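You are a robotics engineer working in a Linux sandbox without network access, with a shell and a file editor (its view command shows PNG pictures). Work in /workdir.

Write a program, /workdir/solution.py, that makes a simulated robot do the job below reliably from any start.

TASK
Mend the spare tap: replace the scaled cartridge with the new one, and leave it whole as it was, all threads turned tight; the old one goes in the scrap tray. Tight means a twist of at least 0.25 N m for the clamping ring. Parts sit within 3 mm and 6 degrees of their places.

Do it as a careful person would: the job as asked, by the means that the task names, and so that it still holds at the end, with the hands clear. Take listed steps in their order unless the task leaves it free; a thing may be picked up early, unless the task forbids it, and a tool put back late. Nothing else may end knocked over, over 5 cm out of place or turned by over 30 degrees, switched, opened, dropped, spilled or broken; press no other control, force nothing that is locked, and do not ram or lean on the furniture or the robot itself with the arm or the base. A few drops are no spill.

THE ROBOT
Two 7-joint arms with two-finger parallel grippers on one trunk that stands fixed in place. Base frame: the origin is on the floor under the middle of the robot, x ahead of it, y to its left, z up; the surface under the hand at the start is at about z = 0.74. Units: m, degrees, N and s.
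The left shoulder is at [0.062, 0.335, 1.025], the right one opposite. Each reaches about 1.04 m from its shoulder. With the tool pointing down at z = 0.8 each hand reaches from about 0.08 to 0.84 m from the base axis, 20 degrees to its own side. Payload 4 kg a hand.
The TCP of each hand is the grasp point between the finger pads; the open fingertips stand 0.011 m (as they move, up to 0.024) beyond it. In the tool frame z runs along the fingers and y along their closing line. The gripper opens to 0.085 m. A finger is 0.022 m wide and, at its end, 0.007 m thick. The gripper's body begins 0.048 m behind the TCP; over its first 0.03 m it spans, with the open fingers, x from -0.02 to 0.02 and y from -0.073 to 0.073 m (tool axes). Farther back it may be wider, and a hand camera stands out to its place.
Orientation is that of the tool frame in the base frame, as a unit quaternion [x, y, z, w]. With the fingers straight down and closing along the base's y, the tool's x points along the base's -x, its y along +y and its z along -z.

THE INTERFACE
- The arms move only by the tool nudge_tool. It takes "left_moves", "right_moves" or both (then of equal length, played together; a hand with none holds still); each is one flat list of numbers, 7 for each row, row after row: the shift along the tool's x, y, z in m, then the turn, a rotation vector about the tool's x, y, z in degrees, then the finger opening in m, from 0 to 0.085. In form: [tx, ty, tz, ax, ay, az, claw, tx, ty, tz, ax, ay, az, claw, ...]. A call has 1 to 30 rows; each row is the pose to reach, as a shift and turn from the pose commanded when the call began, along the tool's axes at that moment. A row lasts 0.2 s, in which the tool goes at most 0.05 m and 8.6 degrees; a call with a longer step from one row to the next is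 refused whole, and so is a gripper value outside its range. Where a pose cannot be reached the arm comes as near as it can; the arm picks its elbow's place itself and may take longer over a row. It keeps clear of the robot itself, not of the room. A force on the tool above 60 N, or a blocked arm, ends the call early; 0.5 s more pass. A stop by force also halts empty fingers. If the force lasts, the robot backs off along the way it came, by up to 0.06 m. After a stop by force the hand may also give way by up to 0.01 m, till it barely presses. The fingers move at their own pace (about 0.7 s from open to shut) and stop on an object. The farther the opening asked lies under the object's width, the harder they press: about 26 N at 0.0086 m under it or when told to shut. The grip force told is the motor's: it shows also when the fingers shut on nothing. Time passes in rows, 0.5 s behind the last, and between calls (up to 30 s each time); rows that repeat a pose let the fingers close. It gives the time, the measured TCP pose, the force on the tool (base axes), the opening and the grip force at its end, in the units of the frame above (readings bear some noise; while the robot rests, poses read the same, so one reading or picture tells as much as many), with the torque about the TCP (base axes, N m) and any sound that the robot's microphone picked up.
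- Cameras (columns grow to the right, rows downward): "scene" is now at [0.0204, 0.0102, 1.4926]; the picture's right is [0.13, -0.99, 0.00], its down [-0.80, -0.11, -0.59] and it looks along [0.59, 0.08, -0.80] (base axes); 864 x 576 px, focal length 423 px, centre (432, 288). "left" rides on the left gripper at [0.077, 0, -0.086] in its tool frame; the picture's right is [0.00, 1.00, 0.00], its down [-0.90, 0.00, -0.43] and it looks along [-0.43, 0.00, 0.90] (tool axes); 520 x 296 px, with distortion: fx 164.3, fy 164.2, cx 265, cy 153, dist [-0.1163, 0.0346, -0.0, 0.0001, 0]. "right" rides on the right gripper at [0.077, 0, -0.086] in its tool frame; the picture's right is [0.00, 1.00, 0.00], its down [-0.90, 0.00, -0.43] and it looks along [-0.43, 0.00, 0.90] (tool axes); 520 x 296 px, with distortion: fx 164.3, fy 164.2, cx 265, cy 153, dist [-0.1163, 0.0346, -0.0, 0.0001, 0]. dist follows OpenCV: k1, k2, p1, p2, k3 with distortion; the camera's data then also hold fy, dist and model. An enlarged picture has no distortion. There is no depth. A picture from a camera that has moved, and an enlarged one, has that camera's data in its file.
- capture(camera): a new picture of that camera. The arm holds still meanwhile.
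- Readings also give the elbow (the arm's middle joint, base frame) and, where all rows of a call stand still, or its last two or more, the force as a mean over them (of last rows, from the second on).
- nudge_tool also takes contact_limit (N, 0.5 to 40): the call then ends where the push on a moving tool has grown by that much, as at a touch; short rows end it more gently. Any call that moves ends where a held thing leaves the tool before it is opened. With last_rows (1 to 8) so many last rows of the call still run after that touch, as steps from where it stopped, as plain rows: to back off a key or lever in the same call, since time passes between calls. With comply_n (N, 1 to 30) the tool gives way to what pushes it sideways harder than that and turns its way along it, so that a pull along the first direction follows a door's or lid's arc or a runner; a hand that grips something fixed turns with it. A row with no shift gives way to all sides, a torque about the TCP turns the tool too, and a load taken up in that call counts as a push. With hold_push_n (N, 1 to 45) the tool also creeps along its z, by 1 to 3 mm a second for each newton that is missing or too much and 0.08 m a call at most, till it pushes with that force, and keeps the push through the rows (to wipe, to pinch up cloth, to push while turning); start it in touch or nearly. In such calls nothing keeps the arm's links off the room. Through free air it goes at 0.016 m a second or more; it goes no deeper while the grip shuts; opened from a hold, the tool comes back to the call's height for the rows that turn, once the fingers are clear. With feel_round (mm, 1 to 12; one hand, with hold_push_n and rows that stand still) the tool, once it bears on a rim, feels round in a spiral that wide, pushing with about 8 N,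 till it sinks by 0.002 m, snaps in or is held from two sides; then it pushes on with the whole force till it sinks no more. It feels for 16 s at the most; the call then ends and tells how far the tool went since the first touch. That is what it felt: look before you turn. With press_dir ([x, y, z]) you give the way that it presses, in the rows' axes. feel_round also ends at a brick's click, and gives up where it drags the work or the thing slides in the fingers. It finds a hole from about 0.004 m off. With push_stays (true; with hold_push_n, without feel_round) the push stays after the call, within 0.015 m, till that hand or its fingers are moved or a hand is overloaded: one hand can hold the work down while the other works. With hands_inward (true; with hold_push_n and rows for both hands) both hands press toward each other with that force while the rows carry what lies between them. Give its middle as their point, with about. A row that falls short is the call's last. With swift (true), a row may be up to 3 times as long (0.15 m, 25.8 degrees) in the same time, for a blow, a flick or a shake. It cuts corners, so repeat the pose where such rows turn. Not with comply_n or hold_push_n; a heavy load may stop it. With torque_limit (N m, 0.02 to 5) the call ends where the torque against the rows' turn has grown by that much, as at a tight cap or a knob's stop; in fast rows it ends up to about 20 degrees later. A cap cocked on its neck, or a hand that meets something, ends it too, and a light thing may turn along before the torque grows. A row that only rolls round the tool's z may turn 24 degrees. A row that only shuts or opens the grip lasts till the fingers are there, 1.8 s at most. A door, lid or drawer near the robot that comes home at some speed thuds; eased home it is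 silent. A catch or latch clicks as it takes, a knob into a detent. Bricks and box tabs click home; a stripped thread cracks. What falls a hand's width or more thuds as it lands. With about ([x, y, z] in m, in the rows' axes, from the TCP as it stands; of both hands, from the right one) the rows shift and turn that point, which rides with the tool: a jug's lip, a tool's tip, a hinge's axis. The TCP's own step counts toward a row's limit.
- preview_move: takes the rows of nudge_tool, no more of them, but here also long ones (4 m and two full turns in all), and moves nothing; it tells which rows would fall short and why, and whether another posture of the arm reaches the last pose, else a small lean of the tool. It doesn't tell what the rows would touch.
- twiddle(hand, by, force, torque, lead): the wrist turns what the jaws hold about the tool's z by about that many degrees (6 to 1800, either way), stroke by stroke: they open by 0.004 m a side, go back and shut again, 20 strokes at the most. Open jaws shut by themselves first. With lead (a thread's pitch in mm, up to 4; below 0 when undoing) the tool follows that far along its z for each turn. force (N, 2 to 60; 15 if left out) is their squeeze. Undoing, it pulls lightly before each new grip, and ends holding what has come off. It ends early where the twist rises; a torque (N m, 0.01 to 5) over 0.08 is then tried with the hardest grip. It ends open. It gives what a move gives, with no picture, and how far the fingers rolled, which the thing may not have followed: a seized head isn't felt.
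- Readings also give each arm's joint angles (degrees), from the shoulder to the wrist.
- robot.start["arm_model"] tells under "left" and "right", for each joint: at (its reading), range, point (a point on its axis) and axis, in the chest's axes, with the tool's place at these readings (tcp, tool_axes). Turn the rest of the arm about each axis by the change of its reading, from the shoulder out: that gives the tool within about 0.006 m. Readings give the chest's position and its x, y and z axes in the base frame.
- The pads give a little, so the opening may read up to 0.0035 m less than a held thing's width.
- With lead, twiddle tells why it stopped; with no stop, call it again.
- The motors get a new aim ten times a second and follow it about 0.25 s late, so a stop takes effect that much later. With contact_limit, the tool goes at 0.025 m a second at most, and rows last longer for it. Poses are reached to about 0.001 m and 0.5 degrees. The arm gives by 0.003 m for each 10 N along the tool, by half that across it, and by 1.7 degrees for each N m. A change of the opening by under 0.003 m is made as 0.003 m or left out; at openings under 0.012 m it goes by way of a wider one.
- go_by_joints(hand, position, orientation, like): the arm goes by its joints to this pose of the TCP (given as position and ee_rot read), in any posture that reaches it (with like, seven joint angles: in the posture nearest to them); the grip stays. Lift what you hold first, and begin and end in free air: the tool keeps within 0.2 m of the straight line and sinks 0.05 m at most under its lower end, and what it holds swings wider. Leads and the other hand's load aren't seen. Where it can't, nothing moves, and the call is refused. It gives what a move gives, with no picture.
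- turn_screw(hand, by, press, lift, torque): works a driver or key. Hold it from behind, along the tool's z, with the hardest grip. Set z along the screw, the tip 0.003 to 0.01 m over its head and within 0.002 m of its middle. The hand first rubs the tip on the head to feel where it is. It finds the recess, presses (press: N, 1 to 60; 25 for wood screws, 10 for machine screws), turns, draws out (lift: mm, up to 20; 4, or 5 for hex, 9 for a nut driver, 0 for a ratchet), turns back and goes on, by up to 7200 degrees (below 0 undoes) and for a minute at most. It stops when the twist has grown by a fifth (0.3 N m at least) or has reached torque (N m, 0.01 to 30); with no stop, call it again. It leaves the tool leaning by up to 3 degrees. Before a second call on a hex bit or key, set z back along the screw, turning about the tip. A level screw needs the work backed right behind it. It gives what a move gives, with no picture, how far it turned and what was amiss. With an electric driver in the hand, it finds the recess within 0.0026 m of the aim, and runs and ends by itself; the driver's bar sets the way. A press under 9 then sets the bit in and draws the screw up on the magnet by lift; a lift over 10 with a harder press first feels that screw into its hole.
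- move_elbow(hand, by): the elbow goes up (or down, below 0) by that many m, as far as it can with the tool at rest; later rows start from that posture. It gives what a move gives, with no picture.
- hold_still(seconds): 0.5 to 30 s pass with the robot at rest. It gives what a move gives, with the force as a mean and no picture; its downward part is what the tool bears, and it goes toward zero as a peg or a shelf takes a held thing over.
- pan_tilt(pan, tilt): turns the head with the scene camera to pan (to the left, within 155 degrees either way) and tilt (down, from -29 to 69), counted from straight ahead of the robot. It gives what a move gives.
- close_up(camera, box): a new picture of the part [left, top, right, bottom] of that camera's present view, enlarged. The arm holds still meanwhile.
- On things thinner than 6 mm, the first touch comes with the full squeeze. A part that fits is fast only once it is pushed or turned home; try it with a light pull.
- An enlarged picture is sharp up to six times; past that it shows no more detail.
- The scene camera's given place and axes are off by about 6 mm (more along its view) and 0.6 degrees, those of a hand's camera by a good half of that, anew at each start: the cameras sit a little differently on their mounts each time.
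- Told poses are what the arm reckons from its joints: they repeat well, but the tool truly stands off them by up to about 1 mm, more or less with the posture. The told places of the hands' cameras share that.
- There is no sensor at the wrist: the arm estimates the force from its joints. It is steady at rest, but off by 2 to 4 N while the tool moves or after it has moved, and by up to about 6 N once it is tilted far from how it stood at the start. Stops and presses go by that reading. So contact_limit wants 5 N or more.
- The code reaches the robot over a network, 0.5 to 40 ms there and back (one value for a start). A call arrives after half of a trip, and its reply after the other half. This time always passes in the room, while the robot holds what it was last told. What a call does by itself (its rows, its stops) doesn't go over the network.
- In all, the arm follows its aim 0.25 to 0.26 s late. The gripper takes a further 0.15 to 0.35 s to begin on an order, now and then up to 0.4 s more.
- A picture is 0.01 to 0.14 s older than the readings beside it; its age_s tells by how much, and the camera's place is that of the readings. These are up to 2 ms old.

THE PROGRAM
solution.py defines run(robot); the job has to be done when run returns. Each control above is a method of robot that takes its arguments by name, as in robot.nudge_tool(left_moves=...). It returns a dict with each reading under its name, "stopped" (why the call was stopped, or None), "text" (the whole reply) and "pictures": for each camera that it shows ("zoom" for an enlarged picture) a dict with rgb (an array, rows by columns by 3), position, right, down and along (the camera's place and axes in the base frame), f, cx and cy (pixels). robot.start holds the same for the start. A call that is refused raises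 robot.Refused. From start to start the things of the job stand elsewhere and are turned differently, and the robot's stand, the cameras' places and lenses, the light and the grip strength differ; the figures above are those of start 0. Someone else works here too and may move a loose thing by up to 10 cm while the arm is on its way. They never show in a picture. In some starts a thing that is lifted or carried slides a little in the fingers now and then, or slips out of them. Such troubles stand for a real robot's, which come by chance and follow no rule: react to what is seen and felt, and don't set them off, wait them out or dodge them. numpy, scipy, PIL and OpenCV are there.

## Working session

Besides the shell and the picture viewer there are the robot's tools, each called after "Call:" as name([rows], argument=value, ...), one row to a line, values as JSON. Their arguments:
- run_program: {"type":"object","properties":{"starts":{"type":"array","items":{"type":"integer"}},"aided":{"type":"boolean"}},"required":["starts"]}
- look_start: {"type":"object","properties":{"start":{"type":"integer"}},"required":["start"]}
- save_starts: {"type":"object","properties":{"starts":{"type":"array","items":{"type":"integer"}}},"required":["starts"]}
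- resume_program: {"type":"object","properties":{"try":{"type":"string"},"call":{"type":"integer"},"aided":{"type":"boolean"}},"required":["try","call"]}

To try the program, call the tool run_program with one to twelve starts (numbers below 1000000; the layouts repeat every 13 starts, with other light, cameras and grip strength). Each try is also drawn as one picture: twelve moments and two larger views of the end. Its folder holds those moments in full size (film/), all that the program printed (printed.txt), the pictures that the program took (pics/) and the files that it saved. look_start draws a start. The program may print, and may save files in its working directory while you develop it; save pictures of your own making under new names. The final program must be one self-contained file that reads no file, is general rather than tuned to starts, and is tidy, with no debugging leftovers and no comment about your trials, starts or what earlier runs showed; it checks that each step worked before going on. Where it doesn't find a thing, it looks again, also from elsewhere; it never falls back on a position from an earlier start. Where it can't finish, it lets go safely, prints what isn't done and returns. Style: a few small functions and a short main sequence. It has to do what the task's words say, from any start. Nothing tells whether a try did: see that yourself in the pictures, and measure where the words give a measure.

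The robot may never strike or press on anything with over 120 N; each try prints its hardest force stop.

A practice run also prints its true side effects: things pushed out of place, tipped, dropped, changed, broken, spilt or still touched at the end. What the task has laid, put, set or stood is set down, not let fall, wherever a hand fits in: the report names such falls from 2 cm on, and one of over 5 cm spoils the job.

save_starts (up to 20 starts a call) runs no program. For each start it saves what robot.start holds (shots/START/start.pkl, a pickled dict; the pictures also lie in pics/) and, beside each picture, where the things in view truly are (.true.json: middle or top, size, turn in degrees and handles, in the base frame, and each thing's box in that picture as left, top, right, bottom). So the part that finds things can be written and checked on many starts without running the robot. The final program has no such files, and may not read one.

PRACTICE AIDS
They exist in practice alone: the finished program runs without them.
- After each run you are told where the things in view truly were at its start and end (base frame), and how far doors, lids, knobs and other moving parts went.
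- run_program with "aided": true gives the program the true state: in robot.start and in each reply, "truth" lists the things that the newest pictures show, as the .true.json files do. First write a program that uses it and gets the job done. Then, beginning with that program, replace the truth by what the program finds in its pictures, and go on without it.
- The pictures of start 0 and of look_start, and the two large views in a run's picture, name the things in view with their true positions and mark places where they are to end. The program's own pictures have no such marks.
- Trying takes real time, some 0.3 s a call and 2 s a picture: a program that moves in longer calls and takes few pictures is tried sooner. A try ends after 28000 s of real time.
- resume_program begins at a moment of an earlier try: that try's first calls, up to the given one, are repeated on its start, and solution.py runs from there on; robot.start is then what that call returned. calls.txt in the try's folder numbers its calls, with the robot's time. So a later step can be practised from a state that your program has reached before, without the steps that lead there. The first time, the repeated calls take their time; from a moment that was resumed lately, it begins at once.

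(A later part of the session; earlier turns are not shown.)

```bash
cd /workdir; cat src/f_find.py
```

```text
# ------------------------------------------------------------------ finding things

SEEN, SURE = 0.33, 0.5


def judge(job, picture, thing, guesses, radius, spread, grain=0.0015, frame=None):
    """(match, pose) of a thing in a picture; no match if the colour there is not the thing's."""
    screens = picture.screens
    picture.screens = screens + [s for t in job.others(thing) if t not in (job.tray, job.board)
                                 and not (thing is job.tap and t in job.fitted) for s in moved(t.pose, t.solids)]
    match, m = fit(picture, job.shape(thing), guesses, radius, spread, grain, frame)
    inside = apply(m, thing.skin[::5] * 0.85 + thing.middle * 0.15)
    share = picture.colour(thing.colour, inside).mean()
    log_fit(job, picture, thing, match, m, share, (guesses, radius, spread, grain, frame))  #dev
    picture.screens = screens
    return (match if share > 0.15 else 0), m


def around(thing, margin):
    points = apply(thing.pose, thing.skin[::9])
    return np.concatenate([points + shift for shift in grid((-margin, margin), (-margin, margin))])


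def look_at(job, arm, thing):
    """A picture of a thing; of the tap, its top and the block behind it."""
    if thing is job.tap:
        return arm.look(apply(thing.pose, grid((-0.04, 0.04), (-0.04, 0.04)).repeat(2, 0) + [(0, 0, 0.09), (0, 0, 0.17)] * 4))
    return arm.look(around(thing, 0.012))


def measure(job, picture, thing, guesses, radius, grain=0.0015):
    """(match, pose) of a thing, taken to rest as guessed unless the picture tells otherwise."""
    match, m = judge(job, picture, thing, guesses, radius, FLAT, grain)
    if thing.seat:
        better, n = judge(job, picture, thing, thing.tipped(m, 10), 0.0045, UNEVEN)
        if better > match + 0.08 and (abs(n[2, 3] - m[2, 3]) > 0.005 or abs(tilt_of(n) - tilt_of(m)) > 4):
            m = n
        match = max(match, better - 0.05)
    return match, m


def confirm(job, picture, thing, radius=0.012):
    """Measure a thing near where it is thought to be."""
    guesses = [thing.pose]
    if thing.seat and not job.on_axis(thing):
        guesses += [thing.rested(thing.pose, floor) for floor in job.floors(thing.place(), 0.02)]
    match, m = measure(job, picture, thing, guesses, radius)
    if match < SEEN:
        thing.lost = True
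        raise Mishap(f"the {thing.name} is not where it was")
    job.note(thing, m)


def arm_for(job, place):
    """The arm that is to look at a place: the one in use, if it reaches that far."""
    able = [arm for arm in (job.busy, job.arm) if arm and arm.strain(arm.over(np.array([*place[:2], job.table + 0.08]))) < np.inf]
    return able[0] if able else job.arms[int(place[1] < 0)]


def camera_over(job, arm, place, height, aside=0.0):
    """Bring a hand's camera over a place, or as near to that as the arm reaches."""
    goal = arm.over(np.array([*place[:2], height])) @ pose((aside - arm.mount[0, 3], 0, 0))
    away = arm.stretch(goal[:3, 3])
    limit = np.sqrt(0.72 ** 2 - away[2] ** 2)
    goal[:2, 3] -= away[:2] * max(0, 1 - limit / norm(away[:2]))
    travel(job, arm, goal)


def find(job, picture, thing, cells, radius):
    """For each way in which the thing can lie, its (match, pose) within the radius of one of these places."""
    for other in job.others(thing):
        if other.seat and not job.on_axis(other):
            picture.blank(apply(other.pose, other.skin))
    patch, found = grid(*[np.linspace(-0.04, 0.04, 30)] * 2), []
    spots = [pose((*cell[:2], floor)) for cell in cells if picture.colour(thing.colour, cell + patch).mean() > 0.01
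             for floor in job.floors(cell, radius, thing)]
    for tilt in thing.rests:
        guesses = [spot @ m for spot in spots for m in thing.attitudes(tilt)]
        found.append(measure(job, picture, thing, guesses, radius, radius / 10) if guesses else (0, None))
    if thing.seat and min(gap(pose(cell), job.tap.pose) for cell in cells) < 0.045:
        guesses = [m for rise in np.arange(0, 0.04, 0.006) for m in thing.tipped(job.tap.pose @ up(thing.seat + rise), 15)]
        return found + [judge(job, picture, thing, guesses, 0.006, UNEVEN)]
    return found + [(0, None)]


def overview(job):
    """An enlarged picture of the bench from the head's camera, with the hands out of the way."""
    if job.busy:
        rest(job, job.busy)
    return Picture(job.close_up("scene", *job.bench))


def slope_of(image):
    return norm(np.dstack([cv2.Sobel(image, -1, *d) for d in ((1, 0), (0, 1))]), axis=2)


def changes(job):
    """Places where the head's camera sees edges that were not there at first, though no part is known to be there."""
    first = job.first_view
    before, now = (np.log(cv2.GaussianBlur(p.rgb.astype(np.float32), (0, 0), 1.5) + 20) for p in (first, overview(job)))
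    change = (np.minimum(slope_of(now), slope_of(now - before)) > 0.28).astype(np.float32)
    for part in job.parts:
        for m in [job.tap.pose @ up(part.seat)] + [part.pose] * (not part.lost):
            change[first.cover(apply(m, part.skin), 8)] = 0
    places = apply(job.board.pose, grid(np.arange(-0.42, 0.42, 0.004), np.arange(-0.33, 0.16, 0.004)))
    places[:, 2] = job.floor_under(places) + 0.015
    share = sample(cv2.GaussianBlur(change, (0, 0), 0.015 * first.scale(places)), first.pixels(places)[None])[0]
    log_changes(job, before, now, change)  #dev
    while share.max() > 0.25:
        place = places[share.argmax()]
        log(f"CHANGE {place} {share.max():.2f}")  #dev
        share[norm(places - place, axis=1) < 0.04] = 0
        yield place


def suspects(job, thing):
    """Places where a lost thing may be, likeliest first, each with how far around it to look."""
    last = (thing if thing.pose is not None else job.board).place()
    if thing.seat:
        yield from ((place, 0.03) for place in [*itertools.islice(changes(job), 5), last, job.tap.pose[:3, 3]])
    tiles = apply(job.board.pose, grid(np.arange(-0.4, 0.41, 0.2), np.arange(-0.35, 0.06, 0.2)))
    yield from ((place, 0.12) for place in [last, *sorted(tiles, key=lambda tile: norm(tile - last))])


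def best_of(found):
    return max(found, key=lambda f: f[0])


def search(job, thing):
    """Look for a thing from above, place by place. A doubtful find is checked only if no better one turns up."""
    finds = []
    for count, (place, reach) in enumerate(suspects(job, thing)):
        centre, arm, wide = np.array([*place[:2], job.table + 0.02]), arm_for(job, place), reach + 0.05
        camera_over(job, arm, centre, job.table + 0.23)
        picture = arm.look(centre + grid((-wide, wide), (-wide, wide)))
        finds.append(find(job, picture, thing, centre + grid(*[np.arange(0.03 - reach, reach, 0.06)] * 2), 0.03))
        finds.sort(key=lambda found: best_of(found)[0])
        if best_of(finds[-1])[0] > max(SURE - 0.04 * count, SEEN) and identify(job, thing, finds.pop()):
            return
    raise Stuck(f"the {thing.name} was not found")


def identify(job, thing, found):
    """Check a find from close by and from one side, and tell which way a standing cartridge's lug points."""
    match, m = best_of(found)
    if thing.seat:
        place = apply(m, thing.middle)
        thing.pose, arm = m, arm_for(job, place)
        arm.opening = arm.opening if arm.part else WIDE
        camera_over(job, arm, place, place[2] + 0.055, 0 if thing is job.new else 0.075)
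        picture = look_at(job, arm, thing)
        match, m = best_of((0.2 * far + 0.8 * near, m) for (far, _), (near, m) in zip(found, find(job, picture, thing, [place], 0.015)))
        log(f"IDENT {thing.name} {match:.2f} tilt {0 if m is None else tilt_of(m):.0f}")  #dev
    if match < SEEN:
        return False
    if thing is job.new and tilt_of(m) < 45:
        _, m = judge(job, picture, thing, [m @ pose(heading=h) for h in range(0, 90, 10)], 0.0015, FLAT)
        lug = grid((0.019, 0.0195), (-0.001, 0, 0.001)) + (0, 0, 0.036)
        m = max((m @ pose(heading=h) for h in range(0, 360, 90)), key=lambda n: picture.colour(thing.colour, apply(n, lug)).mean())
        log_lug(job, picture, thing, m, lug)  #dev
    job.note(thing, m)
    return True


def biggest_patch(picture, colour, height):
    """Where the biggest patch of a colour lies on a level plane: its outline's points, or None."""
    xs, ys = np.arange(0.2, 1.0, 0.003), np.arange(-0.7, 0.7, 0.003)
    mask = picture.colour(colour, (grid(xs, ys) + (0, 0, height)).reshape(len(xs), len(ys), 3)) > 0.5
    mask = cv2.morphologyEx(mask.astype(np.uint8), cv2.MORPH_OPEN, np.ones((3, 3)))
    mask = cv2.morphologyEx(mask, cv2.MORPH_CLOSE, np.ones((25, 25)))
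    patches = cv2.findContours(mask, cv2.RETR_EXTERNAL, cv2.CHAIN_APPROX_NONE)[0]
    if patches:
        columns, rows = max(patches, key=cv2.contourArea)[:, 0].T
        return np.transpose([xs[rows], ys[columns]]).astype(np.float32)


def find_board(job):
    for pan in (None, 0, 25, -25):
        if pan is not None:
            job.reply = job.robot.pan_tilt(pan=pan, tilt=50)
        shot = job.robot.capture(camera="scene")["pictures"]["scene"]
        patch = biggest_patch(Picture(shot), "red", job.table + 0.008)
        if patch is not None:
            middle, sides, angle = cv2.minAreaRect(patch)
            if abs(max(sides) - 0.53) < 0.08:
                heading = (angle + 90 * (sides[1] > sides[0])) % 180 - 180
                for thing in (job.board, job.leaflet):
                    job.note(thing, pose((*middle, job.table), heading))
                return shot
    raise Stuck("the work board was not found")


def survey(job):
    """Find the board, tap, tray and new cartridge roughly, with the head's camera."""
    for arm in job.arms:
        rest(job, arm)
        arm.learn_camera()
    shot = find_board(job)
    at = Picture(shot).pixels(apply(job.board.pose, grid((-0.36, 0.36), (-0.33, 0.3))))
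    job.bench = np.transpose([at.real, at.imag]), shot
    job.first_view = picture = overview(job)
    for thing, turn in ((job.tap, 360), (job.tray, 180)):
        guesses = [job.board.pose @ pose((x, 0, 0.008), h) for x in (-0.13, 0.13) for h in range(0, turn, 15)]
        match, m = judge(job, picture, thing, guesses, 0.13, FLAT, 0.004)
        if match > 0.2:
            job.note(thing, m)
            picture.blank(apply(m, thing.skin))
    patch = biggest_patch(picture, "blue", job.table + 0.025)
    if patch is not None:
        job.new.pose = pose((*patch.mean(0), job.table))
    for thing in (job.tap, job.tray):
        if thing.lost:
            search(job, thing)
    job.arm = min(job.arms, key=lambda arm: max(norm(arm.stretch(job.tap.pose[:3, 3] + (0, 0, 0.21))),
                                                norm(arm.stretch(job.tray.pose[:3, 3] + (0, 0, 0.08))) - 0.02))


def measure_tap(job):
    """Find the tap exactly with the working hand's camera, and feel how high it is."""
    arm, tap = job.arm, job.tap
    rough = tap.pose

    def above(height):
        return arm.over(apply(tap.pose, np.array([0, 0, 0.17 + fingertips(0) + height])))

    if tap.lost:
        search(job, tap)
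    arm.opening = 0.0
    travel(job, arm, above(0.035))
    confirm(job, look_at(job, arm, tap), tap, 0.04)
    arm.move(above(0.015))
    if not arm.feel(above(-0.015)):
        raise Mishap("the tap's top was not felt")
    rise = arm.pose[2, 3] - above(0)[2, 3]
    log(f"rise {rise:.4f} tcp z {arm.pose[2, 3]:.4f}")  #dev
    arm.let_go()
    job.table += rise
    job.note(tap, up(rise) @ tap.pose)
    if gap(tap.pose, rough) < 0.04:
        shift = pose(tap.pose[:3, 3] - rough[:3, 3])
        job.first_view.camera = shift @ job.first_view.camera
        for thing in (job.board, job.leaflet, job.tray, job.new):
            thing.pose = None if thing.pose is None else shift @ thing.pose
```

```bash
cd /workdir; cat src/g_handle.py src/h_steps.py src/z_dev.py
```

```text
# ------------------------------------------------------------------ picking up and setting down

def squared(m):
    """The pose with its axis turned the short way to upright, level or upside down."""
    turn = pose(tilt=(round(tilt_of(m) / 90) * 90 - tilt_of(m)) * pose(heading=heading_of(m, 2))[:3, 1])
    return pose(m[:3, 3]) @ turn @ pose(-m[:3, 3]) @ m


def grips(part, leans):
    """Ways to hold the part as it lies: (the hand's pose in the part's frame, width, lean)."""
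    level, lying = squared(part.pose), 45 < tilt_of(part.pose) < 135
    height, width = part.belly if lying else part.waist
    headings = heading_of(level, 2 * lying) + np.arange(0, 360, 180 if lying else 360 / part.faces)
    if tilt_of(level) > 135:
        height, headings = 0.008, headings + 90
    for lean, heading in itertools.product(leans, headings):
        slope = np.radians(abs(lean))
        bite = max(height - 0.006, 0.004) if lying else (min(height, 0.010) - 0.0015 - 0.011 * np.sin(slope)) / np.cos(slope)
        hand = pose(apply(level, np.array([0, 0, height])), heading) @ pose(tilt=(0, lean, 0)) @ FLIP
        yield inv(level) @ hand @ up(bite - fingertips(width)), width, lean


def crowding(obstacles, hand, opening):
    """How near a pose of the hand comes to other things, as a price; infinite if it touches them."""
    points = apply(hand, hand_shape(round(opening, 3))[1])
    room = min(clearance(obstacles, points + (0, 0, rise)) for rise in (0, 0.02, 0.04))
    return 5000 * max(0, 0.02 - room) if room > 0.003 else np.inf


def best_grip(job, arms, part, options, goal=None):
    """The handiest (arm, grip, width, opening) for these options, or None."""
    obstacles, ranked = job.obstacles(part, apply(part.pose, part.skin)[:, 2].min() + 0.004), []
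    for arm, (grip, width, lean), (play, price) in itertools.product(arms, list(options), ((0.02, 0), (0.009, 60))):
        hands = [part.pose @ grip, up(0.04) @ part.pose @ grip] + ([] if goal is None else [goal @ grip])
        price += sum(map(arm.strain, hands)) / 2 + 5 * abs(lean) + 400 * (arm is not job.arm)
        if price < np.inf:
            ranked.append((price + crowding(obstacles, hands[0], width + play), arm, grip, width, width + play))
    price, *choice = min(ranked, key=lambda r: r[0], default=(np.inf,))
    return choice if price < np.inf else None


def pick(job, part, arm, grip, width, opening):
    """Look once more from just above, then go down and close on the part."""
    thing = job.tap if part in job.fitted else part
    arm.opening = round(opening, 3)
    for _ in range(3):
        travel(job, arm, up(0.04) @ part.pose @ grip)
        before = part.pose
        confirm(job, look_at(job, arm, thing), thing)
        if gap(before, part.pose) < 0.006:
            break
    arm.move(up(0.025) @ part.pose @ grip)
    if arm.feel(part.pose @ grip, 8) and arm.pose[2, 3] > (part.pose @ grip)[2, 3] + 0.003:
        thing.lost = True
        raise Mishap(f"the fingers met something above the {part.name}")
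    arm.grip(0)
    if abs(arm.read("width") - width) > 0.004:
        thing.lost = True
        arm.let_go()
        raise Mishap(f"the fingers missed the {part.name}")
    hold = inv(arm.pose) @ part.pose
    arm.part, arm.held_width = part, arm.read("width")
    arm.hold = pose((0, -(hold @ grip)[1, 3], 0)) @ hold


def free_spot(job, arm, attitude):
    """A pose for the held part on the table before the board, turned any way and clear of everything else."""
    part, obstacles, ranked = arm.part, job.obstacles(arm.part, job.table + 0.012), []
    for spot in apply(job.board.pose, grid(np.arange(-0.27, 0.28, 0.03), (-0.2, -0.25))):
        for heading in range(0, 360, 30):
            m = part.rested(pose(spot, heading) @ attitude, job.table)
            price = job.arm.strain(job.arm.over(spot + (0, 0, 0.12))) + 1000 * (gap(m, job.tap.pose) + 0.3 * gap(m, part.pose))
            ranked.append((price + sum(arm.strain(up(rise) @ m @ inv(arm.hold)) for rise in (0, 0.04)) / 2, m))
    ranked = sorted((r for r in ranked if r[0] < np.inf), key=lambda r: r[0])
    for room, (_, m) in itertools.product((0.045, 0.02), ranked):
        if clearance(obstacles, apply(m, part.skin)) > room and crowding(obstacles, m @ inv(arm.hold), arm.held_width + 0.02) < 50:
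            return m
    raise Stuck(f"there is no free place for the {part.name}")


def set_down(job, arm, goal):
    """Lower the held part till it stands, and let go."""
    part, hand = arm.part, goal @ inv(arm.hold)
    travel(job, arm, up(0.022) @ hand)
    for _ in range(3):
        if arm.pose[2, 3] > hand[2, 3] + 0.002:
            arm.feel(up(-0.008) @ hand)
    log(f"set down {part.name} high {arm.pose[2, 3] - hand[2, 3]:.4f}")  #dev
    if gap(arm.pose, hand) > 0.006 or arm.pose[2, 3] > hand[2, 3] + 0.018:
        raise Mishap(f"the {part.name} did not get down to its place")
    part.pose = up(goal[2, 3] - part.pose[2, 3]) @ part.pose
    arm.let_go()


def park(job, arm, turn=np.eye(4)):
    """Set the held part down on a free spot, after turning it over as told."""
    attitude = squared(turn @ arm.part.pose)
    attitude[:3, 3] = 0
    set_down(job, arm, free_spot(job, arm, attitude @ pose(-arm.part.middle * (0, 0, 1))))


def turn_up(job, part):
    """Give a fallen part a quarter turn toward upright. Tells whether a hand could get at it."""
    options = [(g, w, 0) for g, w, _ in grips(part, [30]) if tilt_of(part.pose) > 135 or g[2, 0] > 0]
    choice = best_grip(job, job.arms, part, options)
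    if choice:
        pick(job, part, *choice)
        arm = choice[0]
        park(job, arm, pose(tilt=90 * arm.pose[:3, 1]))
        part.lost = True
    return bool(choice)


def lay_ready(job, part, goal=None, taker=None):
    """Bring the part to stand where a hand, by default the working one, can take it from above; gives that grip."""
    for _ in range(6):
        for arm in job.arms:
            if arm.part:
                park(job, arm)
        for thing in (job.tap, part):
            if thing.lost:
                search(job, thing)
        if tilt_of(part.pose) < 45:
            if choice := best_grip(job, [taker or job.arm], part, grips(part, [0]), goal):
                return choice
        elif turn_up(job, part):
            continue
        choice = best_grip(job, job.arms, part, grips(part, [0, 20, -20, 35, -35]))
        if not choice:
            break
        pick(job, part, *choice)
    raise Stuck(f"no hand can get at the {part.name}")


# ------------------------------------------------------------------ the steps

PITCH, THREAD, STROKE = 0.0015, 1110, 155


def take_off(job, part):
    """Pull a part off the tap and stand it on the table."""
    arm = job.arm
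    if not arm.part:
        if part.lost and part not in job.fitted:
            search(job, part)
        if not job.on_axis(part):
            return
        pick(job, part, *lay_ready(job, part))
    if part in job.fitted:
        del job.fitted[part]
        arm.move(up(0.02) @ arm.pose, 0.006)
    park(job, arm)


def stroke_start(job, wrist):
    """Open the fingers, roll back to that wrist angle and take the ring again, on the tap's axis."""
    arm, ring = job.arm, job.ring
    arm.grip(ring.waist[1] + 0.014)
    arm.roll(wrist - arm.wrist)
    confirm(job, look_at(job, arm, job.tap), job.tap)
    goal = arm.over(ring.pose[:3, 3] + (0, 0, fingertips(ring.waist[1]) + 0.002), heading_of(arm.pose))
    for _ in range(3):
        if norm(arm.pose[:3, 3] - goal[:3, 3]) > 0.0007:
            arm.move(goal)
    arm.grip(0)
    if abs(arm.read("width") - ring.waist[1]) > 0.003:
        raise Mishap("the fingers missed the ring")


def turn_ring(job, angle, **options):
    """Roll the hand with the ring. Gives how far it went and whether something stopped it."""
    arm, ring = job.arm, job.ring
    start = heading_of(arm.pose)
    stopped = arm.roll(angle, **options)
    turned = (start - heading_of(arm.pose) + 15 * np.sign(angle)) % (360 * np.sign(angle)) - 15 * np.sign(angle)
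    height = np.clip(job.fitted[ring][2, 3] - turned / 360 * PITCH, ring.seat, ring.seat + THREAD / 360 * PITCH)
    job.fitted[ring] = up(height)
    log(f"turned {turned:.0f} stopped {stopped} ring z {height - ring.seat:.4f}")  #dev
    return turned, stopped


def unscrew(job, ring):
    """Undo the ring till it lifts freely; it stays in the hand."""
    arm, undone = job.arm, 0
    if ring not in job.fitted:
        return
    pick(job, ring, *lay_ready(job, ring))
    arm.part = None
    while undone < 2.5 * THREAD:
        arm.move(up(0.0015) @ arm.pose)
        undone -= turn_ring(job, -STROKE - arm.wrist)[0]
        if undone > THREAD + 20:
            arm.part, arm.hold = ring, inv(arm.pose) @ job.tap.pose @ job.fitted.pop(ring)
            if not arm.feel(up(0.008) @ arm.pose):
                return
            note_fitted(job, ring, THREAD / 360 * PITCH)
        stroke_start(job, STROKE)
    raise Stuck("the clamping ring does not come off")


def tray_spot(job):
    """An arm that reaches into the tray, and the spot nearest to the tray's middle that it reaches."""
    spots = apply(job.tray.pose, np.array(sorted(grid(*[np.linspace(-0.024, 0.024, 9)] * 2), key=norm)) + (0, 0, 0.004))
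    for arm, spot in itertools.product([job.arm, *job.arms], spots):
        if norm(arm.stretch(spot + (0, 0, 0.115))) < 0.728:
            return arm, spot
    raise Stuck("the scrap tray is out of reach")


def scrap(job, part):
    """Set the old cartridge down in the tray."""
    for thing in (job.tray, part):
        if thing.lost and thing not in job.fitted:
            search(job, thing)
    arm, spot = tray_spot(job)
    if arm is not job.arm:
        take_off(job, part)
    if not arm.part:
        if job.in_tray(part) and not best_grip(job, job.arms, part, grips(part, [0])):
            return
        pick(job, part, *lay_ready(job, part, taker=arm))
    job.fitted.pop(part, None)
    travel(job, arm, pose(spot + (0, 0, 0.04), heading_of(part.pose)) @ inv(arm.hold))
    confirm(job, look_at(job, arm, job.tray), job.tray, 0.024)
    other, spot = tray_spot(job)
    if other is not arm:
        raise Mishap("the tray is out of this hand's reach")
    set_down(job, arm, pose(spot, heading_of(part.pose)))
    confirm(job, look_at(job, arm, part), part)
    if not job.in_tray(part):
        raise Mishap(f"the {part.name} is not in the tray")


def sight(job, arm):
    """With a part over the tap, measure how it sits in the hand and where the tap is."""
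    part, picture = arm.part, look_at(job, arm, job.tap)
    pads = arm.pose @ up(0.012)
    guesses = [changed(part.pose, np.array([0, 0, z, 0, tilt, 0]), pads) for z in (0, 4, 8) for tilt in (0, 10, -10)]
    match, m = judge(job, picture, part, guesses, 0.003, IN_HAND, frame=pads)
    log_hold(arm, m)  #dev
    if match > SEEN:
        part.pose, arm.hold = m, inv(arm.pose) @ m
    confirm(job, picture, job.tap)
    return match > SEEN


def put_on(job, part, proud):
    """Lower a part onto the tap till it rests, at most so far above its seat; it stays in the hand."""
    arm, tap = job.arm, job.tap

    def hand(height):
        heading = heading_of(part.pose if part is job.ring else tap.pose)
        return pose(apply(tap.pose, np.array([0, 0, part.seat + height])), heading) @ inv(arm.hold)

    def too_high():
        log(f"put_on {part.name} high {arm.pose[2, 3] - hand(0)[2, 3]:.4f} off {arm.pose[:2, 3] - hand(0)[:2, 3]}")  #dev
        return arm.pose[2, 3] - hand(0)[2, 3] > proud

    if tap.lost:
        search(job, tap)
    if not arm.part:
        pick(job, part, *lay_ready(job, part, None if part is job.ring else tap.pose))
    travel(job, arm, hand(part.entry + 0.014))
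    if not sight(job, arm) or tilt_of(arm.hold @ FLIP) > 6:
        park(job, arm)
        part.lost = True
        raise Mishap(f"the {part.name} sat askew in the hand")
    arm.line_up(hand(part.entry + 0.003))
    arm.feel(hand(-0.003))
    if too_high():
        arm.stay(2, hold_push_n=10, feel_round=3)
    if too_high():
        park(job, arm)
        part.lost = True
        raise Mishap(f"the {part.name} did not go on")


def note_fitted(job, part, height=0.0):
    job.fitted[part] = up(part.seat + height)
    job.note(job.tap, job.tap.pose)


def insert(job, part):
    put_on(job, part, 0.004)
    job.arm.let_go()
    note_fitted(job, part)


def press_on(job, part, opening):
    """Put a push-fit part on, and press on its top with the fingertips till it snaps home."""
    arm, job.snapped = job.arm, False
    put_on(job, part, 0.006)
    arm.let_go()
    top = apply(job.tap.pose, np.array([0, 0, part.seat + part.skin[:, 2].max() + fingertips(opening)]))
    hand = arm.over(top, heading_of(arm.pose))
    arm.grip(opening)
    arm.move(up(0.012) @ hand)
    arm.feel(up(-0.003) @ hand)
    for force in (33, 45):
        log(f"press {part.name} high {arm.pose[2, 3] - hand[2, 3]:.4f} snapped {job.snapped}")  #dev
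        arm.stay(6, hold_push_n=force)
        if job.snapped:
            break
    arm.move(up(0.049) @ arm.pose, 0.05)
    if not job.snapped:
        raise Mishap(f"the {part.name} did not snap home")
    note_fitted(job, part)


def twists(arm, count):
    """The torques read while the hand turns on clockwise in very small steps."""
    for _ in range(count):
        arm.roll(1.5)
        yield arm.read("wrist_torque")[2]


def tighten(arm, idle):
    """Turn on while the ring resists. Tells whether it bears a twist well above the one asked for."""
    felt = []
    for twist in twists(arm, 20):
        felt.append(twist - idle)
        if felt[-1] > 0.62 or len(felt) > 3 and not 0.1 < np.mean(felt[-3:]) < 0.35:
            break
    return felt[-1] > 0.62 or np.mean(felt[-3:]) >= 0.35


def turn_till_tight(job, ring):
    """Screw the ring down, slowly for the last part. Tells whether it got tight."""
    arm, idle = job.arm, None
    for _ in range(2 * THREAD // 270):
        stroke_start(job, -STROKE)
        arm.move(up(-0.0025) @ arm.pose)
        if idle is None:
            idle = np.mean(list(twists(arm, 4)))
            log(f"idle {idle:.2f} grip {arm.read('gripper_force')}")  #dev
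        for _ in range(4):
            left, fast = STROKE - arm.wrist, (job.fitted[ring][2, 3] - ring.seat) / PITCH * 360 - 150
            if left < 25:
                break
            _, stopped = turn_ring(job, min(left, fast) if fast > 25 else left, step=20 if fast > 25 else 6, torque_limit=0.3)
            if stopped and tighten(arm, idle):
                return True
    return False


def screw_on(job, ring):
    if ring in job.fitted:
        pick(job, ring, *lay_ready(job, ring))
    else:
        put_on(job, ring, 0.0085)
        note_fitted(job, ring, THREAD / 360 * PITCH)
    tight = turn_till_tight(job, ring)
    job.arm.let_go()
    log(f"tight {tight} ring z {job.fitted[ring][2, 3] - ring.seat:.4f}")  #dev
    if not tight or job.fitted[ring][2, 3] > ring.seat + 0.001:
        unscrew(job, ring)
        take_off(job, ring)
        raise Mishap("the ring's thread did not take")
    note_fitted(job, ring)


def inspect(job):
    """See the tap whole, with the lever where it was."""
    arm, lever = job.arm, job.lever
    if job.tap.lost:
        search(job, job.tap)
    arm.opening = WIDE
    travel(job, arm, arm.over(apply(job.tap.pose, np.array([0, 0, 0.21])), heading_of(job.tap.pose)))
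    picture = look_at(job, arm, job.tap)
    confirm(job, picture, job.tap)
    seat = lever.pose
    confirm(job, picture, lever)
    log(f"lever off {lever.pose[:3, 3] - seat[:3, 3]} {angle_between(lever.pose, seat):.1f}")  #dev
    if norm(lever.pose[:3, 3] - seat[:3, 3]) > 0.003 or angle_between(lever.pose, seat) > 6:
        raise Stuck("the lever does not sit as it did")


# ------------------------------------------------------------------ the job

def loosen(job):
    """Open a hand that is shut on something fixed."""
    if job.busy and not job.busy.part and not job.busy.opening:
        job.busy.let_go()


def attempt(job, step, *details):
    for _ in range(6):
        try:
            return step(job, *details)
        except (Mishap, job.robot.Refused) as mishap:
            print(f"Trying again: {mishap}.")
            log_mishap(job, mishap)  #dev
            loosen(job)
    raise Stuck("it went wrong too often")


def withdraw(job):
    """Set down what is still held, and take the hand away."""
    loosen(job)
    if job.busy and job.busy.part:
        park(job, job.busy)
    if job.busy:
        rest(job, job.busy)


def run(robot):
    robot = Spy(robot)  #dev
    job = Job(robot)
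    steps = {"find the things": (survey,),
             "measure the tap": (measure_tap,),
             "stand the new cartridge ready": (lay_ready, job.new),
             "pull off the lever": (take_off, job.lever),
             "pull off the shroud": (take_off, job.shroud),
             "undo the clamping ring": (unscrew, job.ring),
             "lay the ring aside": (take_off, job.ring),
             "put the scaled cartridge in the tray": (scrap, job.old),
             "put in the new cartridge": (insert, job.new),
             "screw the ring tight": (screw_on, job.ring),
             "press on the shroud": (press_on, job.shroud, 0.03),
             "press on the lever": (press_on, job.lever, 0.0),
             "check the tap": (inspect,)}
    try:
        for name in list(steps):
            log_step(job, steps[name])  #dev
            attempt(job, *steps[name])
            del steps[name]
        print("The tap is mended.")
    except Stuck as reason:
        print(f"Stopped: {reason}. Not done: {'; '.join(steps)}.")
    try:
        attempt(job, withdraw)
    except Stuck as reason:
        print(f"The hand could not be cleared: {reason}.")
    log_end(job)  #dev


# ---- development logging
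import time, pickle, traceback
np.set_printoptions(precision=4, suppress=True, linewidth=170)
LOG, FITS, STATE = [], [], {"truth": {}, "t": 0, "calls": 0, "t0": time.time(), "pic": 0}
NAMES = {"lever": "mixer lever", "shroud": "domed shroud", "tap": "spare tap"}
def log(text, loud=False):
    line = f"{STATE['calls']:4d} {STATE['t']:6.1f} {text}"
    with open("log.txt", "a") as f: f.write(line + "\n")
    if loud: print(line)
class Spy:
    def __init__(s, robot): s._r = robot
    def __getattr__(s, name):
        a = getattr(s._r, name)
        if name in ("start", "Refused"): return a
        def call(**kw):
            r = a(**kw); STATE["calls"] += 1; STATE["t"] = r.get("time", STATE["t"])
            if "pictures" in r and r["pictures"]:
                STATE["pic"] = STATE["calls"] + 1
                STATE["truth"] = {t["name"]: t for t in r.get("truth", [])}
            return r
        return call
def log_move(arm, goal, options):
    r = arm.job.reply; m = arm.pose
    extra = [l[:100] for l in r["text"].split("\n") if not l.startswith(("left_", "right_", "chest", "head", "time")) and "joints allow" not in l]
    err = (m[:3, 3] - goal[:3, 3]) * 1000 if goal[2, 3] > 0.1 else ""
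    log(f"   {arm.side[0]} p={m[:3, 3]} h={heading_of(m):.1f} tilt={180 - tilt_of(m):.1f} err={err if isinstance(err, str) else err.round(1)} F={arm.read('wrist_force')} Tz={arm.read('wrist_torque')[2]} w={arm.read('width')} wr={arm.wrist:.0f} q56={arm.read('joint angles')[4]:.0f},{arm.read('joint angles')[5]:.0f} {options or ''} {extra or ''}")
def log_fit(job, picture, thing, match, m, share, args=None):
    t = STATE["truth"].get(NAMES.get(thing.name, thing.name)); text = ""
    if t and "centre" in t:
        solids = thing.solids
        pts = apply(m, np.concatenate([s.corners for s in solids])); mid = (pts.min(0) + pts.max(0)) / 2
        if thing.name == "tap": mid = apply(m, np.array([0.033, 0, 0.064]))
        text = f"TRUE {t['centre']} yaw {t.get('yaw')} tilt {t.get('tilt')} err={((mid - t['centre']) * 1000).round(1)}"
    log(f"FIT {len(FITS)} {thing.name} match={match:.2f} col={share:.2f} p={m[:3, 3]} h={heading_of(m):.1f} tilt={tilt_of(m):.1f} {text}")
    if thing.name == "tap": log("TRUTH " + "; ".join(f"{n[:7]} {v.get('centre')} y{v.get('yaw')} t{v.get('tilt')}" for n, v in STATE["truth"].items() if n in ("clamping ring", "new cartridge")))
    pts, *_ = picture.outline(job.shape(thing), m)
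    FITS.append(dict(name=thing.name, match=match, pose=m, camera=picture.camera, call=picture.call, told=picture.told, all=STATE["truth"], px=picture.pixels(pts).astype(np.complex64), truth=t,
                     fitted={p.name: s for p, s in job.fitted.items()}, hands=[(a.pose, a.read("width"), a.part and a.part.name) for a in job.arms]))
    FITS[-1].update(args=args, screens=[s.corners.astype(np.float32) for s in picture.screens], things={t.name: t.pose for t in job.things if not t.lost})
    with open("fits.pkl", "ab") as f: pickle.dump(FITS[-1:], f)
    FITS[-1] = dict(match=match, pose=m, name=thing.name)
def log_pads(arm, picture, pads, match, m):
    d = inv(arm.pose) @ m
    log(f"FIT {len(FITS)} PADS {arm.side} match={match:.2f} shift {(d[:3, 3] * 1000).round(2)} turn {Rotation.from_matrix(d[:3, :3]).as_rotvec(degrees=True).round(2)}")
    FITS.append(dict(name="pads", match=match, pose=m, camera=picture.camera, call=picture.call, told=picture.told, px=picture.pixels(picture.outline(pads, m)[0]), hands=[(arm.pose, 0.085, None)], args=None, fitted={}))
    with open("fits.pkl", "ab") as f: pickle.dump(FITS[-1:], f)
def log_lug(job, picture, thing, m, lug):
    log(f"LUG {[round(float(picture.colour(thing.colour, apply(m @ pose(heading=h), lug)).mean()), 2) for h in range(0, 360, 90)]} heading {heading_of(m):.1f} TRUE {STATE['truth'].get(thing.name, {}).get('yaw')}-90")
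def log_hold(arm, m):
    d = inv(arm.pose) @ m @ inv(arm.hold); new = inv(arm.pose) @ m
    log(f"HOLD {arm.part.name} shift {((new[:3, 3] - arm.hold[:3, 3]) * 1000).round(1)} turn {Rotation.from_matrix(d[:3, :3]).as_rotvec(degrees=True).round(1)} now {(new[:3, 3] * 1000).round(1)}")
def log_step(job, step):
    log(f"STEP {step[0].__name__} {step[1].name if len(step) > 1 else ''} real {time.time() - STATE['t0']:.0f}")
def log_mishap(job, mishap):
    log(f"MISHAP {mishap}", True)
def log_end(job):
    log(f"END real {time.time() - STATE['t0']:.0f}", True)
def log_changes(job, before, now, change):
    im = (np.exp(now) - 20).clip(0, 255).astype(np.uint8)[..., ::-1].copy(); im[..., 2][change > 0] = 255
    cv2.imwrite(f"change_{STATE['calls']}.jpg", im)
DROP = 0.35
def inject(job, arm, poses):
    """practice only: open the fingers on the way, to practise finding and righting a fallen part"""
    if "rng" not in STATE:
        STATE["rng"], STATE["dropped"] = np.random.default_rng(int(job.robot.start["pictures"]["scene"]["rgb"].sum()) + SEED), []
    rng = STATE["rng"]
    if not arm.part or len(poses) < 8 or arm.part.name in STATE["dropped"] or rng.random() >= DROP or (ONLY and ONLY not in arm.part.name): return
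    STATE["dropped"].append(arm.part.name)
    k = min(int(rng.integers(2, 8)), len(poses) - 3); held, part = arm.opening, arm.part
    poses = list(poses[:k + 4])
    if rng.random() < TILT:
        poses = poses[:k + 1]; top = up(0.04) @ poses[-1]; a = rng.uniform(0, 2 * np.pi); t = rng.uniform(30, 60)
        poses += [up(0.02) @ poses[-1]] + [changed(top, np.array([0, 0, 0, s * np.cos(a), s * np.sin(a), 0])) for s in np.linspace(0, t, 10)]
        k = len(poses); poses += [poses[-1]] * 4
    rows = [inv(poses[0]) @ m for m in poses[1:]]
    moves = [float(v) for i, m in enumerate(rows) for v in (*m[:3, 3], *Rotation.from_matrix(m[:3, :3]).as_rotvec(degrees=True), 0.0 if i < k - 1 else arm.held_width + 0.012)]
    job.reply = job.robot.nudge_tool(**{f"{arm.side}_moves": moves})
    part.pose, part.lost = arm.pose @ arm.hold, True
    arm.grip(arm.held_width + 0.02)
    raise Mishap(f"INJECTED drop of the {part.name}")
SEED, ONLY, TILT = 0, "", 0
```

```bash
cd /workdir/dev; cat ft.py multi.py cfg.sh fl.sh; ls ../runs | sed 's/_start.*//' | uniq -c | tail -12; df -h /workdir | tail -1
```

```text
"""offline test of find() on logged pictures"""
from vis import *
import time, pickle
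g = full()
for n in ("log", "log_fit", "log_lug"): g[n] = lambda *a, **k: None
class J(g["Job"]):
    def __init__(s, f):
        G = g; s.table = 0.74
        s.board, s.tap, s.tray, s.leaflet = G["board"](), G["tap"](), G["tray"](), G["leaflet"]()
        s.lever, s.shroud, s.ring = G["lever"](), G["shroud"](), G["ring"]()
        s.old, s.new = G["cartridge"]("scaled cartridge", "plain"), G["cartridge"]("new cartridge", "blue")
        s.parts = [s.lever, s.shroud, s.ring, s.old, s.new]; s.things = [s.board, s.tap, s.tray, s.leaflet, *s.parts]
        s.by = {t.name: t for t in s.things}
    def set(s, f):
        for t in s.things: t.pose, t.lost = f["things"].get(t.name), t.name not in f["things"]
        s.fitted = {s.by[n]: m for n, m in f["fitted"].items()}; s.table = s.board.pose[2, 3]
job = J(None)
def pic(run, f):
    p = g["Picture"](load(picfile(run, f["call"] - 1))); p.camera = f["camera"]
    h = min(f["hands"], key=lambda h: np.linalg.norm(h[0][:3, 3] - f["camera"][:3, 3]))
    p.screens = g["moved"](h[0], g["hand_shape"](round(max(h[1], 0), 3))[0][:-2])
    return p
def test(a, rng=np.random.default_rng(0)):
    r, s, k = a.split(":"); run = rundir(f"{r}:{s}"); f = fits(run)[int(k)]; job.set(f); p = pic(run, f); t = job.by[f["name"]]
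    radius = 0.03 if f["camera"][2, 3] - f["truth"]["centre"][2] > 0.22 else 0.015
    c = np.array(f["truth"]["centre"]) + [*rng.uniform(-1, 1, 2) * radius / 2, 0]; t0 = time.time()
    found = g["find"](job, p, t, [c], radius)
    def err(m):
        pts = g["apply"](m, np.concatenate([s.corners for s in t.solids])); return np.linalg.norm(g["apply"](m, t.middle) - f["truth"]["centre"]) * 1000
    print(a, t.name[:8], "far" if radius > 0.02 else "near", "true tilt", f["truth"]["tilt"], "|", " | ".join(f"{x:.2f} t{g['tilt_of'](m):3.0f} e{err(m):4.1f}" for x, m in found if m is not None), f"{time.time() - t0:.1f}s", flush=True)
    return draw(g, p, [(t.solids, g["best_of"](found)[1])], 1, gain=1.1)
if __name__ == "__main__":
    sheet([test(a) for a in sys.argv[1:]], 3)
"""multi.py run:start:fit[b|e] ... : overlays of logged fits from several runs (b bare, e edges)"""
from vis import *
ims = []; g = None
for a in sys.argv[1:]:
    r, s, k = a.split(":"); run = rundir(f"{r}:{s}"); mode = k[-1]; f = fits(run)[int(k.rstrip("be"))]
    im = cv2.imread(picfile(run, f["call"] - 1))
    z = 520 / im.shape[1] if im.shape[1] / im.shape[0] > 520 / 360 else 360 / im.shape[0]
    z *= float(os.environ.get("Z", 1))
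    raw = im; im = cv2.resize(im, None, fx=z, fy=z, interpolation=cv2.INTER_CUBIC)
    if mode == "e":
        g = g or full(); e = cv2.resize(np.abs(g["edges_of"](raw[..., ::-1])).astype(np.float32), im.shape[1::-1], interpolation=cv2.INTER_NEAREST)[..., None]
        im = (im * (1 - e) + np.array([255, 0, 255]) * e).astype(np.uint8)
    for p in [] if mode in "be" else (f["px"] + 0.5 + 0.5j) * z - 0.5 - 0.5j:
        cv2.circle(im, (int(p.real * 16), int(p.imag * 16)), 10, (0, 255, 0), -1, cv2.LINE_AA, 4)
    cv2.putText(im, f"{a} {f['name']} {f['match']:.2f}", (4, 16), 0, 0.5, (0, 255, 255), 1, cv2.LINE_AA)
    ims.append(im)
sheet(ims, int(os.environ.get("C", 2 if len(ims) <= 4 else 3)))
#!/bin/bash
# cfg.sh DROP TILT SEED ONLY
sed -i "s/^DROP = .*/DROP = $1/; s/^SEED, ONLY, TILT = .*/SEED, ONLY, TILT = ${3:-0}, \"$4\", ${2:-0}/" /workdir/src/z_dev.py; python3 /workdir/dev/build.py
#!/bin/bash
# fl.sh run start from to : fits, changes, mishaps only
awk -v a=$3 -v b=$4 '$1>=a && $1<=b' /workdir/runs/$1_start$2/log.txt | grep -E "FIT|IDENT|CHANGE|MISHAP|STEP|set down|HOLD|put_on" | sed 's/  */ /g; s/clamping //; s/ cartridge//; s/match=//; s/\[ /[/g' | cut -c1-${W:-170}
      1 011
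      1 012
      1 013
      1 014
      1 015
      1 016
      1 017
      3 018
     12 019
     12 020
      6 021
      8 022
/dev/vda        252G  2.3G   79G   3% /
```

```bash
cd /workdir/runs; for d in 01[5-9]_* 02*; do n=$(grep -c "MISHAP" $d/log.txt 2>/dev/null); [ "$n" != "0" ] && echo "$d: $(grep MISHAP $d/log.txt | sed 's/.*MISHAP //' | cut -c1-44 | uniq -c | tr -s ' ' | tr '\n' ';' | cut -c1-330)"; done
```

```text
015_start10: 
016_start10: 
017_start0:  2 the scrap tray is not where it was; 1 the shroud did not snap home; 1 the lever sat askew in the hand; 5 the lever is not where it was;
018_start10:  1 the new cartridge slipped out of the hand;
018_start12:  1 the shroud is not where it was; 1 the shroud did not snap home;
019_start13:  6 the tap was not seen well;
019_start14:  6 the tap was not seen well;
019_start16:  6 the tap was not seen well;
019_start17:  6 the tap is not where it was;
019_start20:  1 the tap is not where it was;
019_start24:  2 the clamping ring slipped out of the hand;
020_start14:  1 the lever slipped out of the hand; 1 the shroud slipped out of the hand;
020_start17:  2 the arm met something on its way;
020_start20:  6 the scaled cartridge is not where it was;
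020_start25:  1 the lever is not where it was;
020_start30:  3 the arm met something on its way;
021_start17:  1 INJECTED drop of the new cartridge; 1 INJECTED drop of the shroud; 1 INJECTED drop of the scaled cartridge; 1 the clamping ring slipped out of the hand;
021_start20:  1 INJECTED drop of the shroud; 3 the fingers missed the clamping ring;
021_start32:  1 the clamping ring is not where it was;
021_start33:  1 INJECTED drop of the shroud; 1 INJECTED drop of the clamping ring; 1 the fingers missed the clamping ring;
021_start35:  1 INJECTED drop of the lever;
022_start14:  1 INJECTED drop of the scaled cartridge; 5 the fingers missed the scaled cartridge;
022_start17:  1 INJECTED drop of the new cartridge; 1 INJECTED drop of the shroud; 1 INJECTED drop of the scaled cartridge; 5 the fingers missed the scaled cartridge;
022_start20:  1 INJECTED drop of the shroud; 1 INJECTED drop of the clamping ring; 1 INJECTED drop of the scaled cartridge; 1 the scaled cartridge is not where it was; 1 the arm did not get there; 3 the fingers missed the scaled cartridge;
022_start33:  1 INJECTED drop of the shroud; 1 INJECTED drop of the clamping ring; 1 INJECTED drop of the lever;
022_start35:  1 INJECTED drop of the lever; 1 INJECTED drop of the shroud; 1 INJECTED drop of the scaled cartridge; 1 INJECTED drop of the new cartridge; 6 the lever is not where it was;
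022_start39:  1 the new cartridge is not where it was; 1 INJECTED drop of the shroud; 1 INJECTED drop of the clamping ring; 1 INJECTED drop of the lever;
022_start41:  1 INJECTED drop of the lever; 1 INJECTED drop of the new cartridge; 1 INJECTED drop of the clamping ring; 1 INJECTED drop of the shroud;
022_start44:  1 INJECTED drop of the new cartridge; 1 the scaled cartridge slipped out of the hand; 1 INJECTED drop of the clamping ring; 1 INJECTED drop of the lever;grep: 015_start10/log.txt: No such file or directory
grep: 016_start10/log.txt: No such file or directory
```

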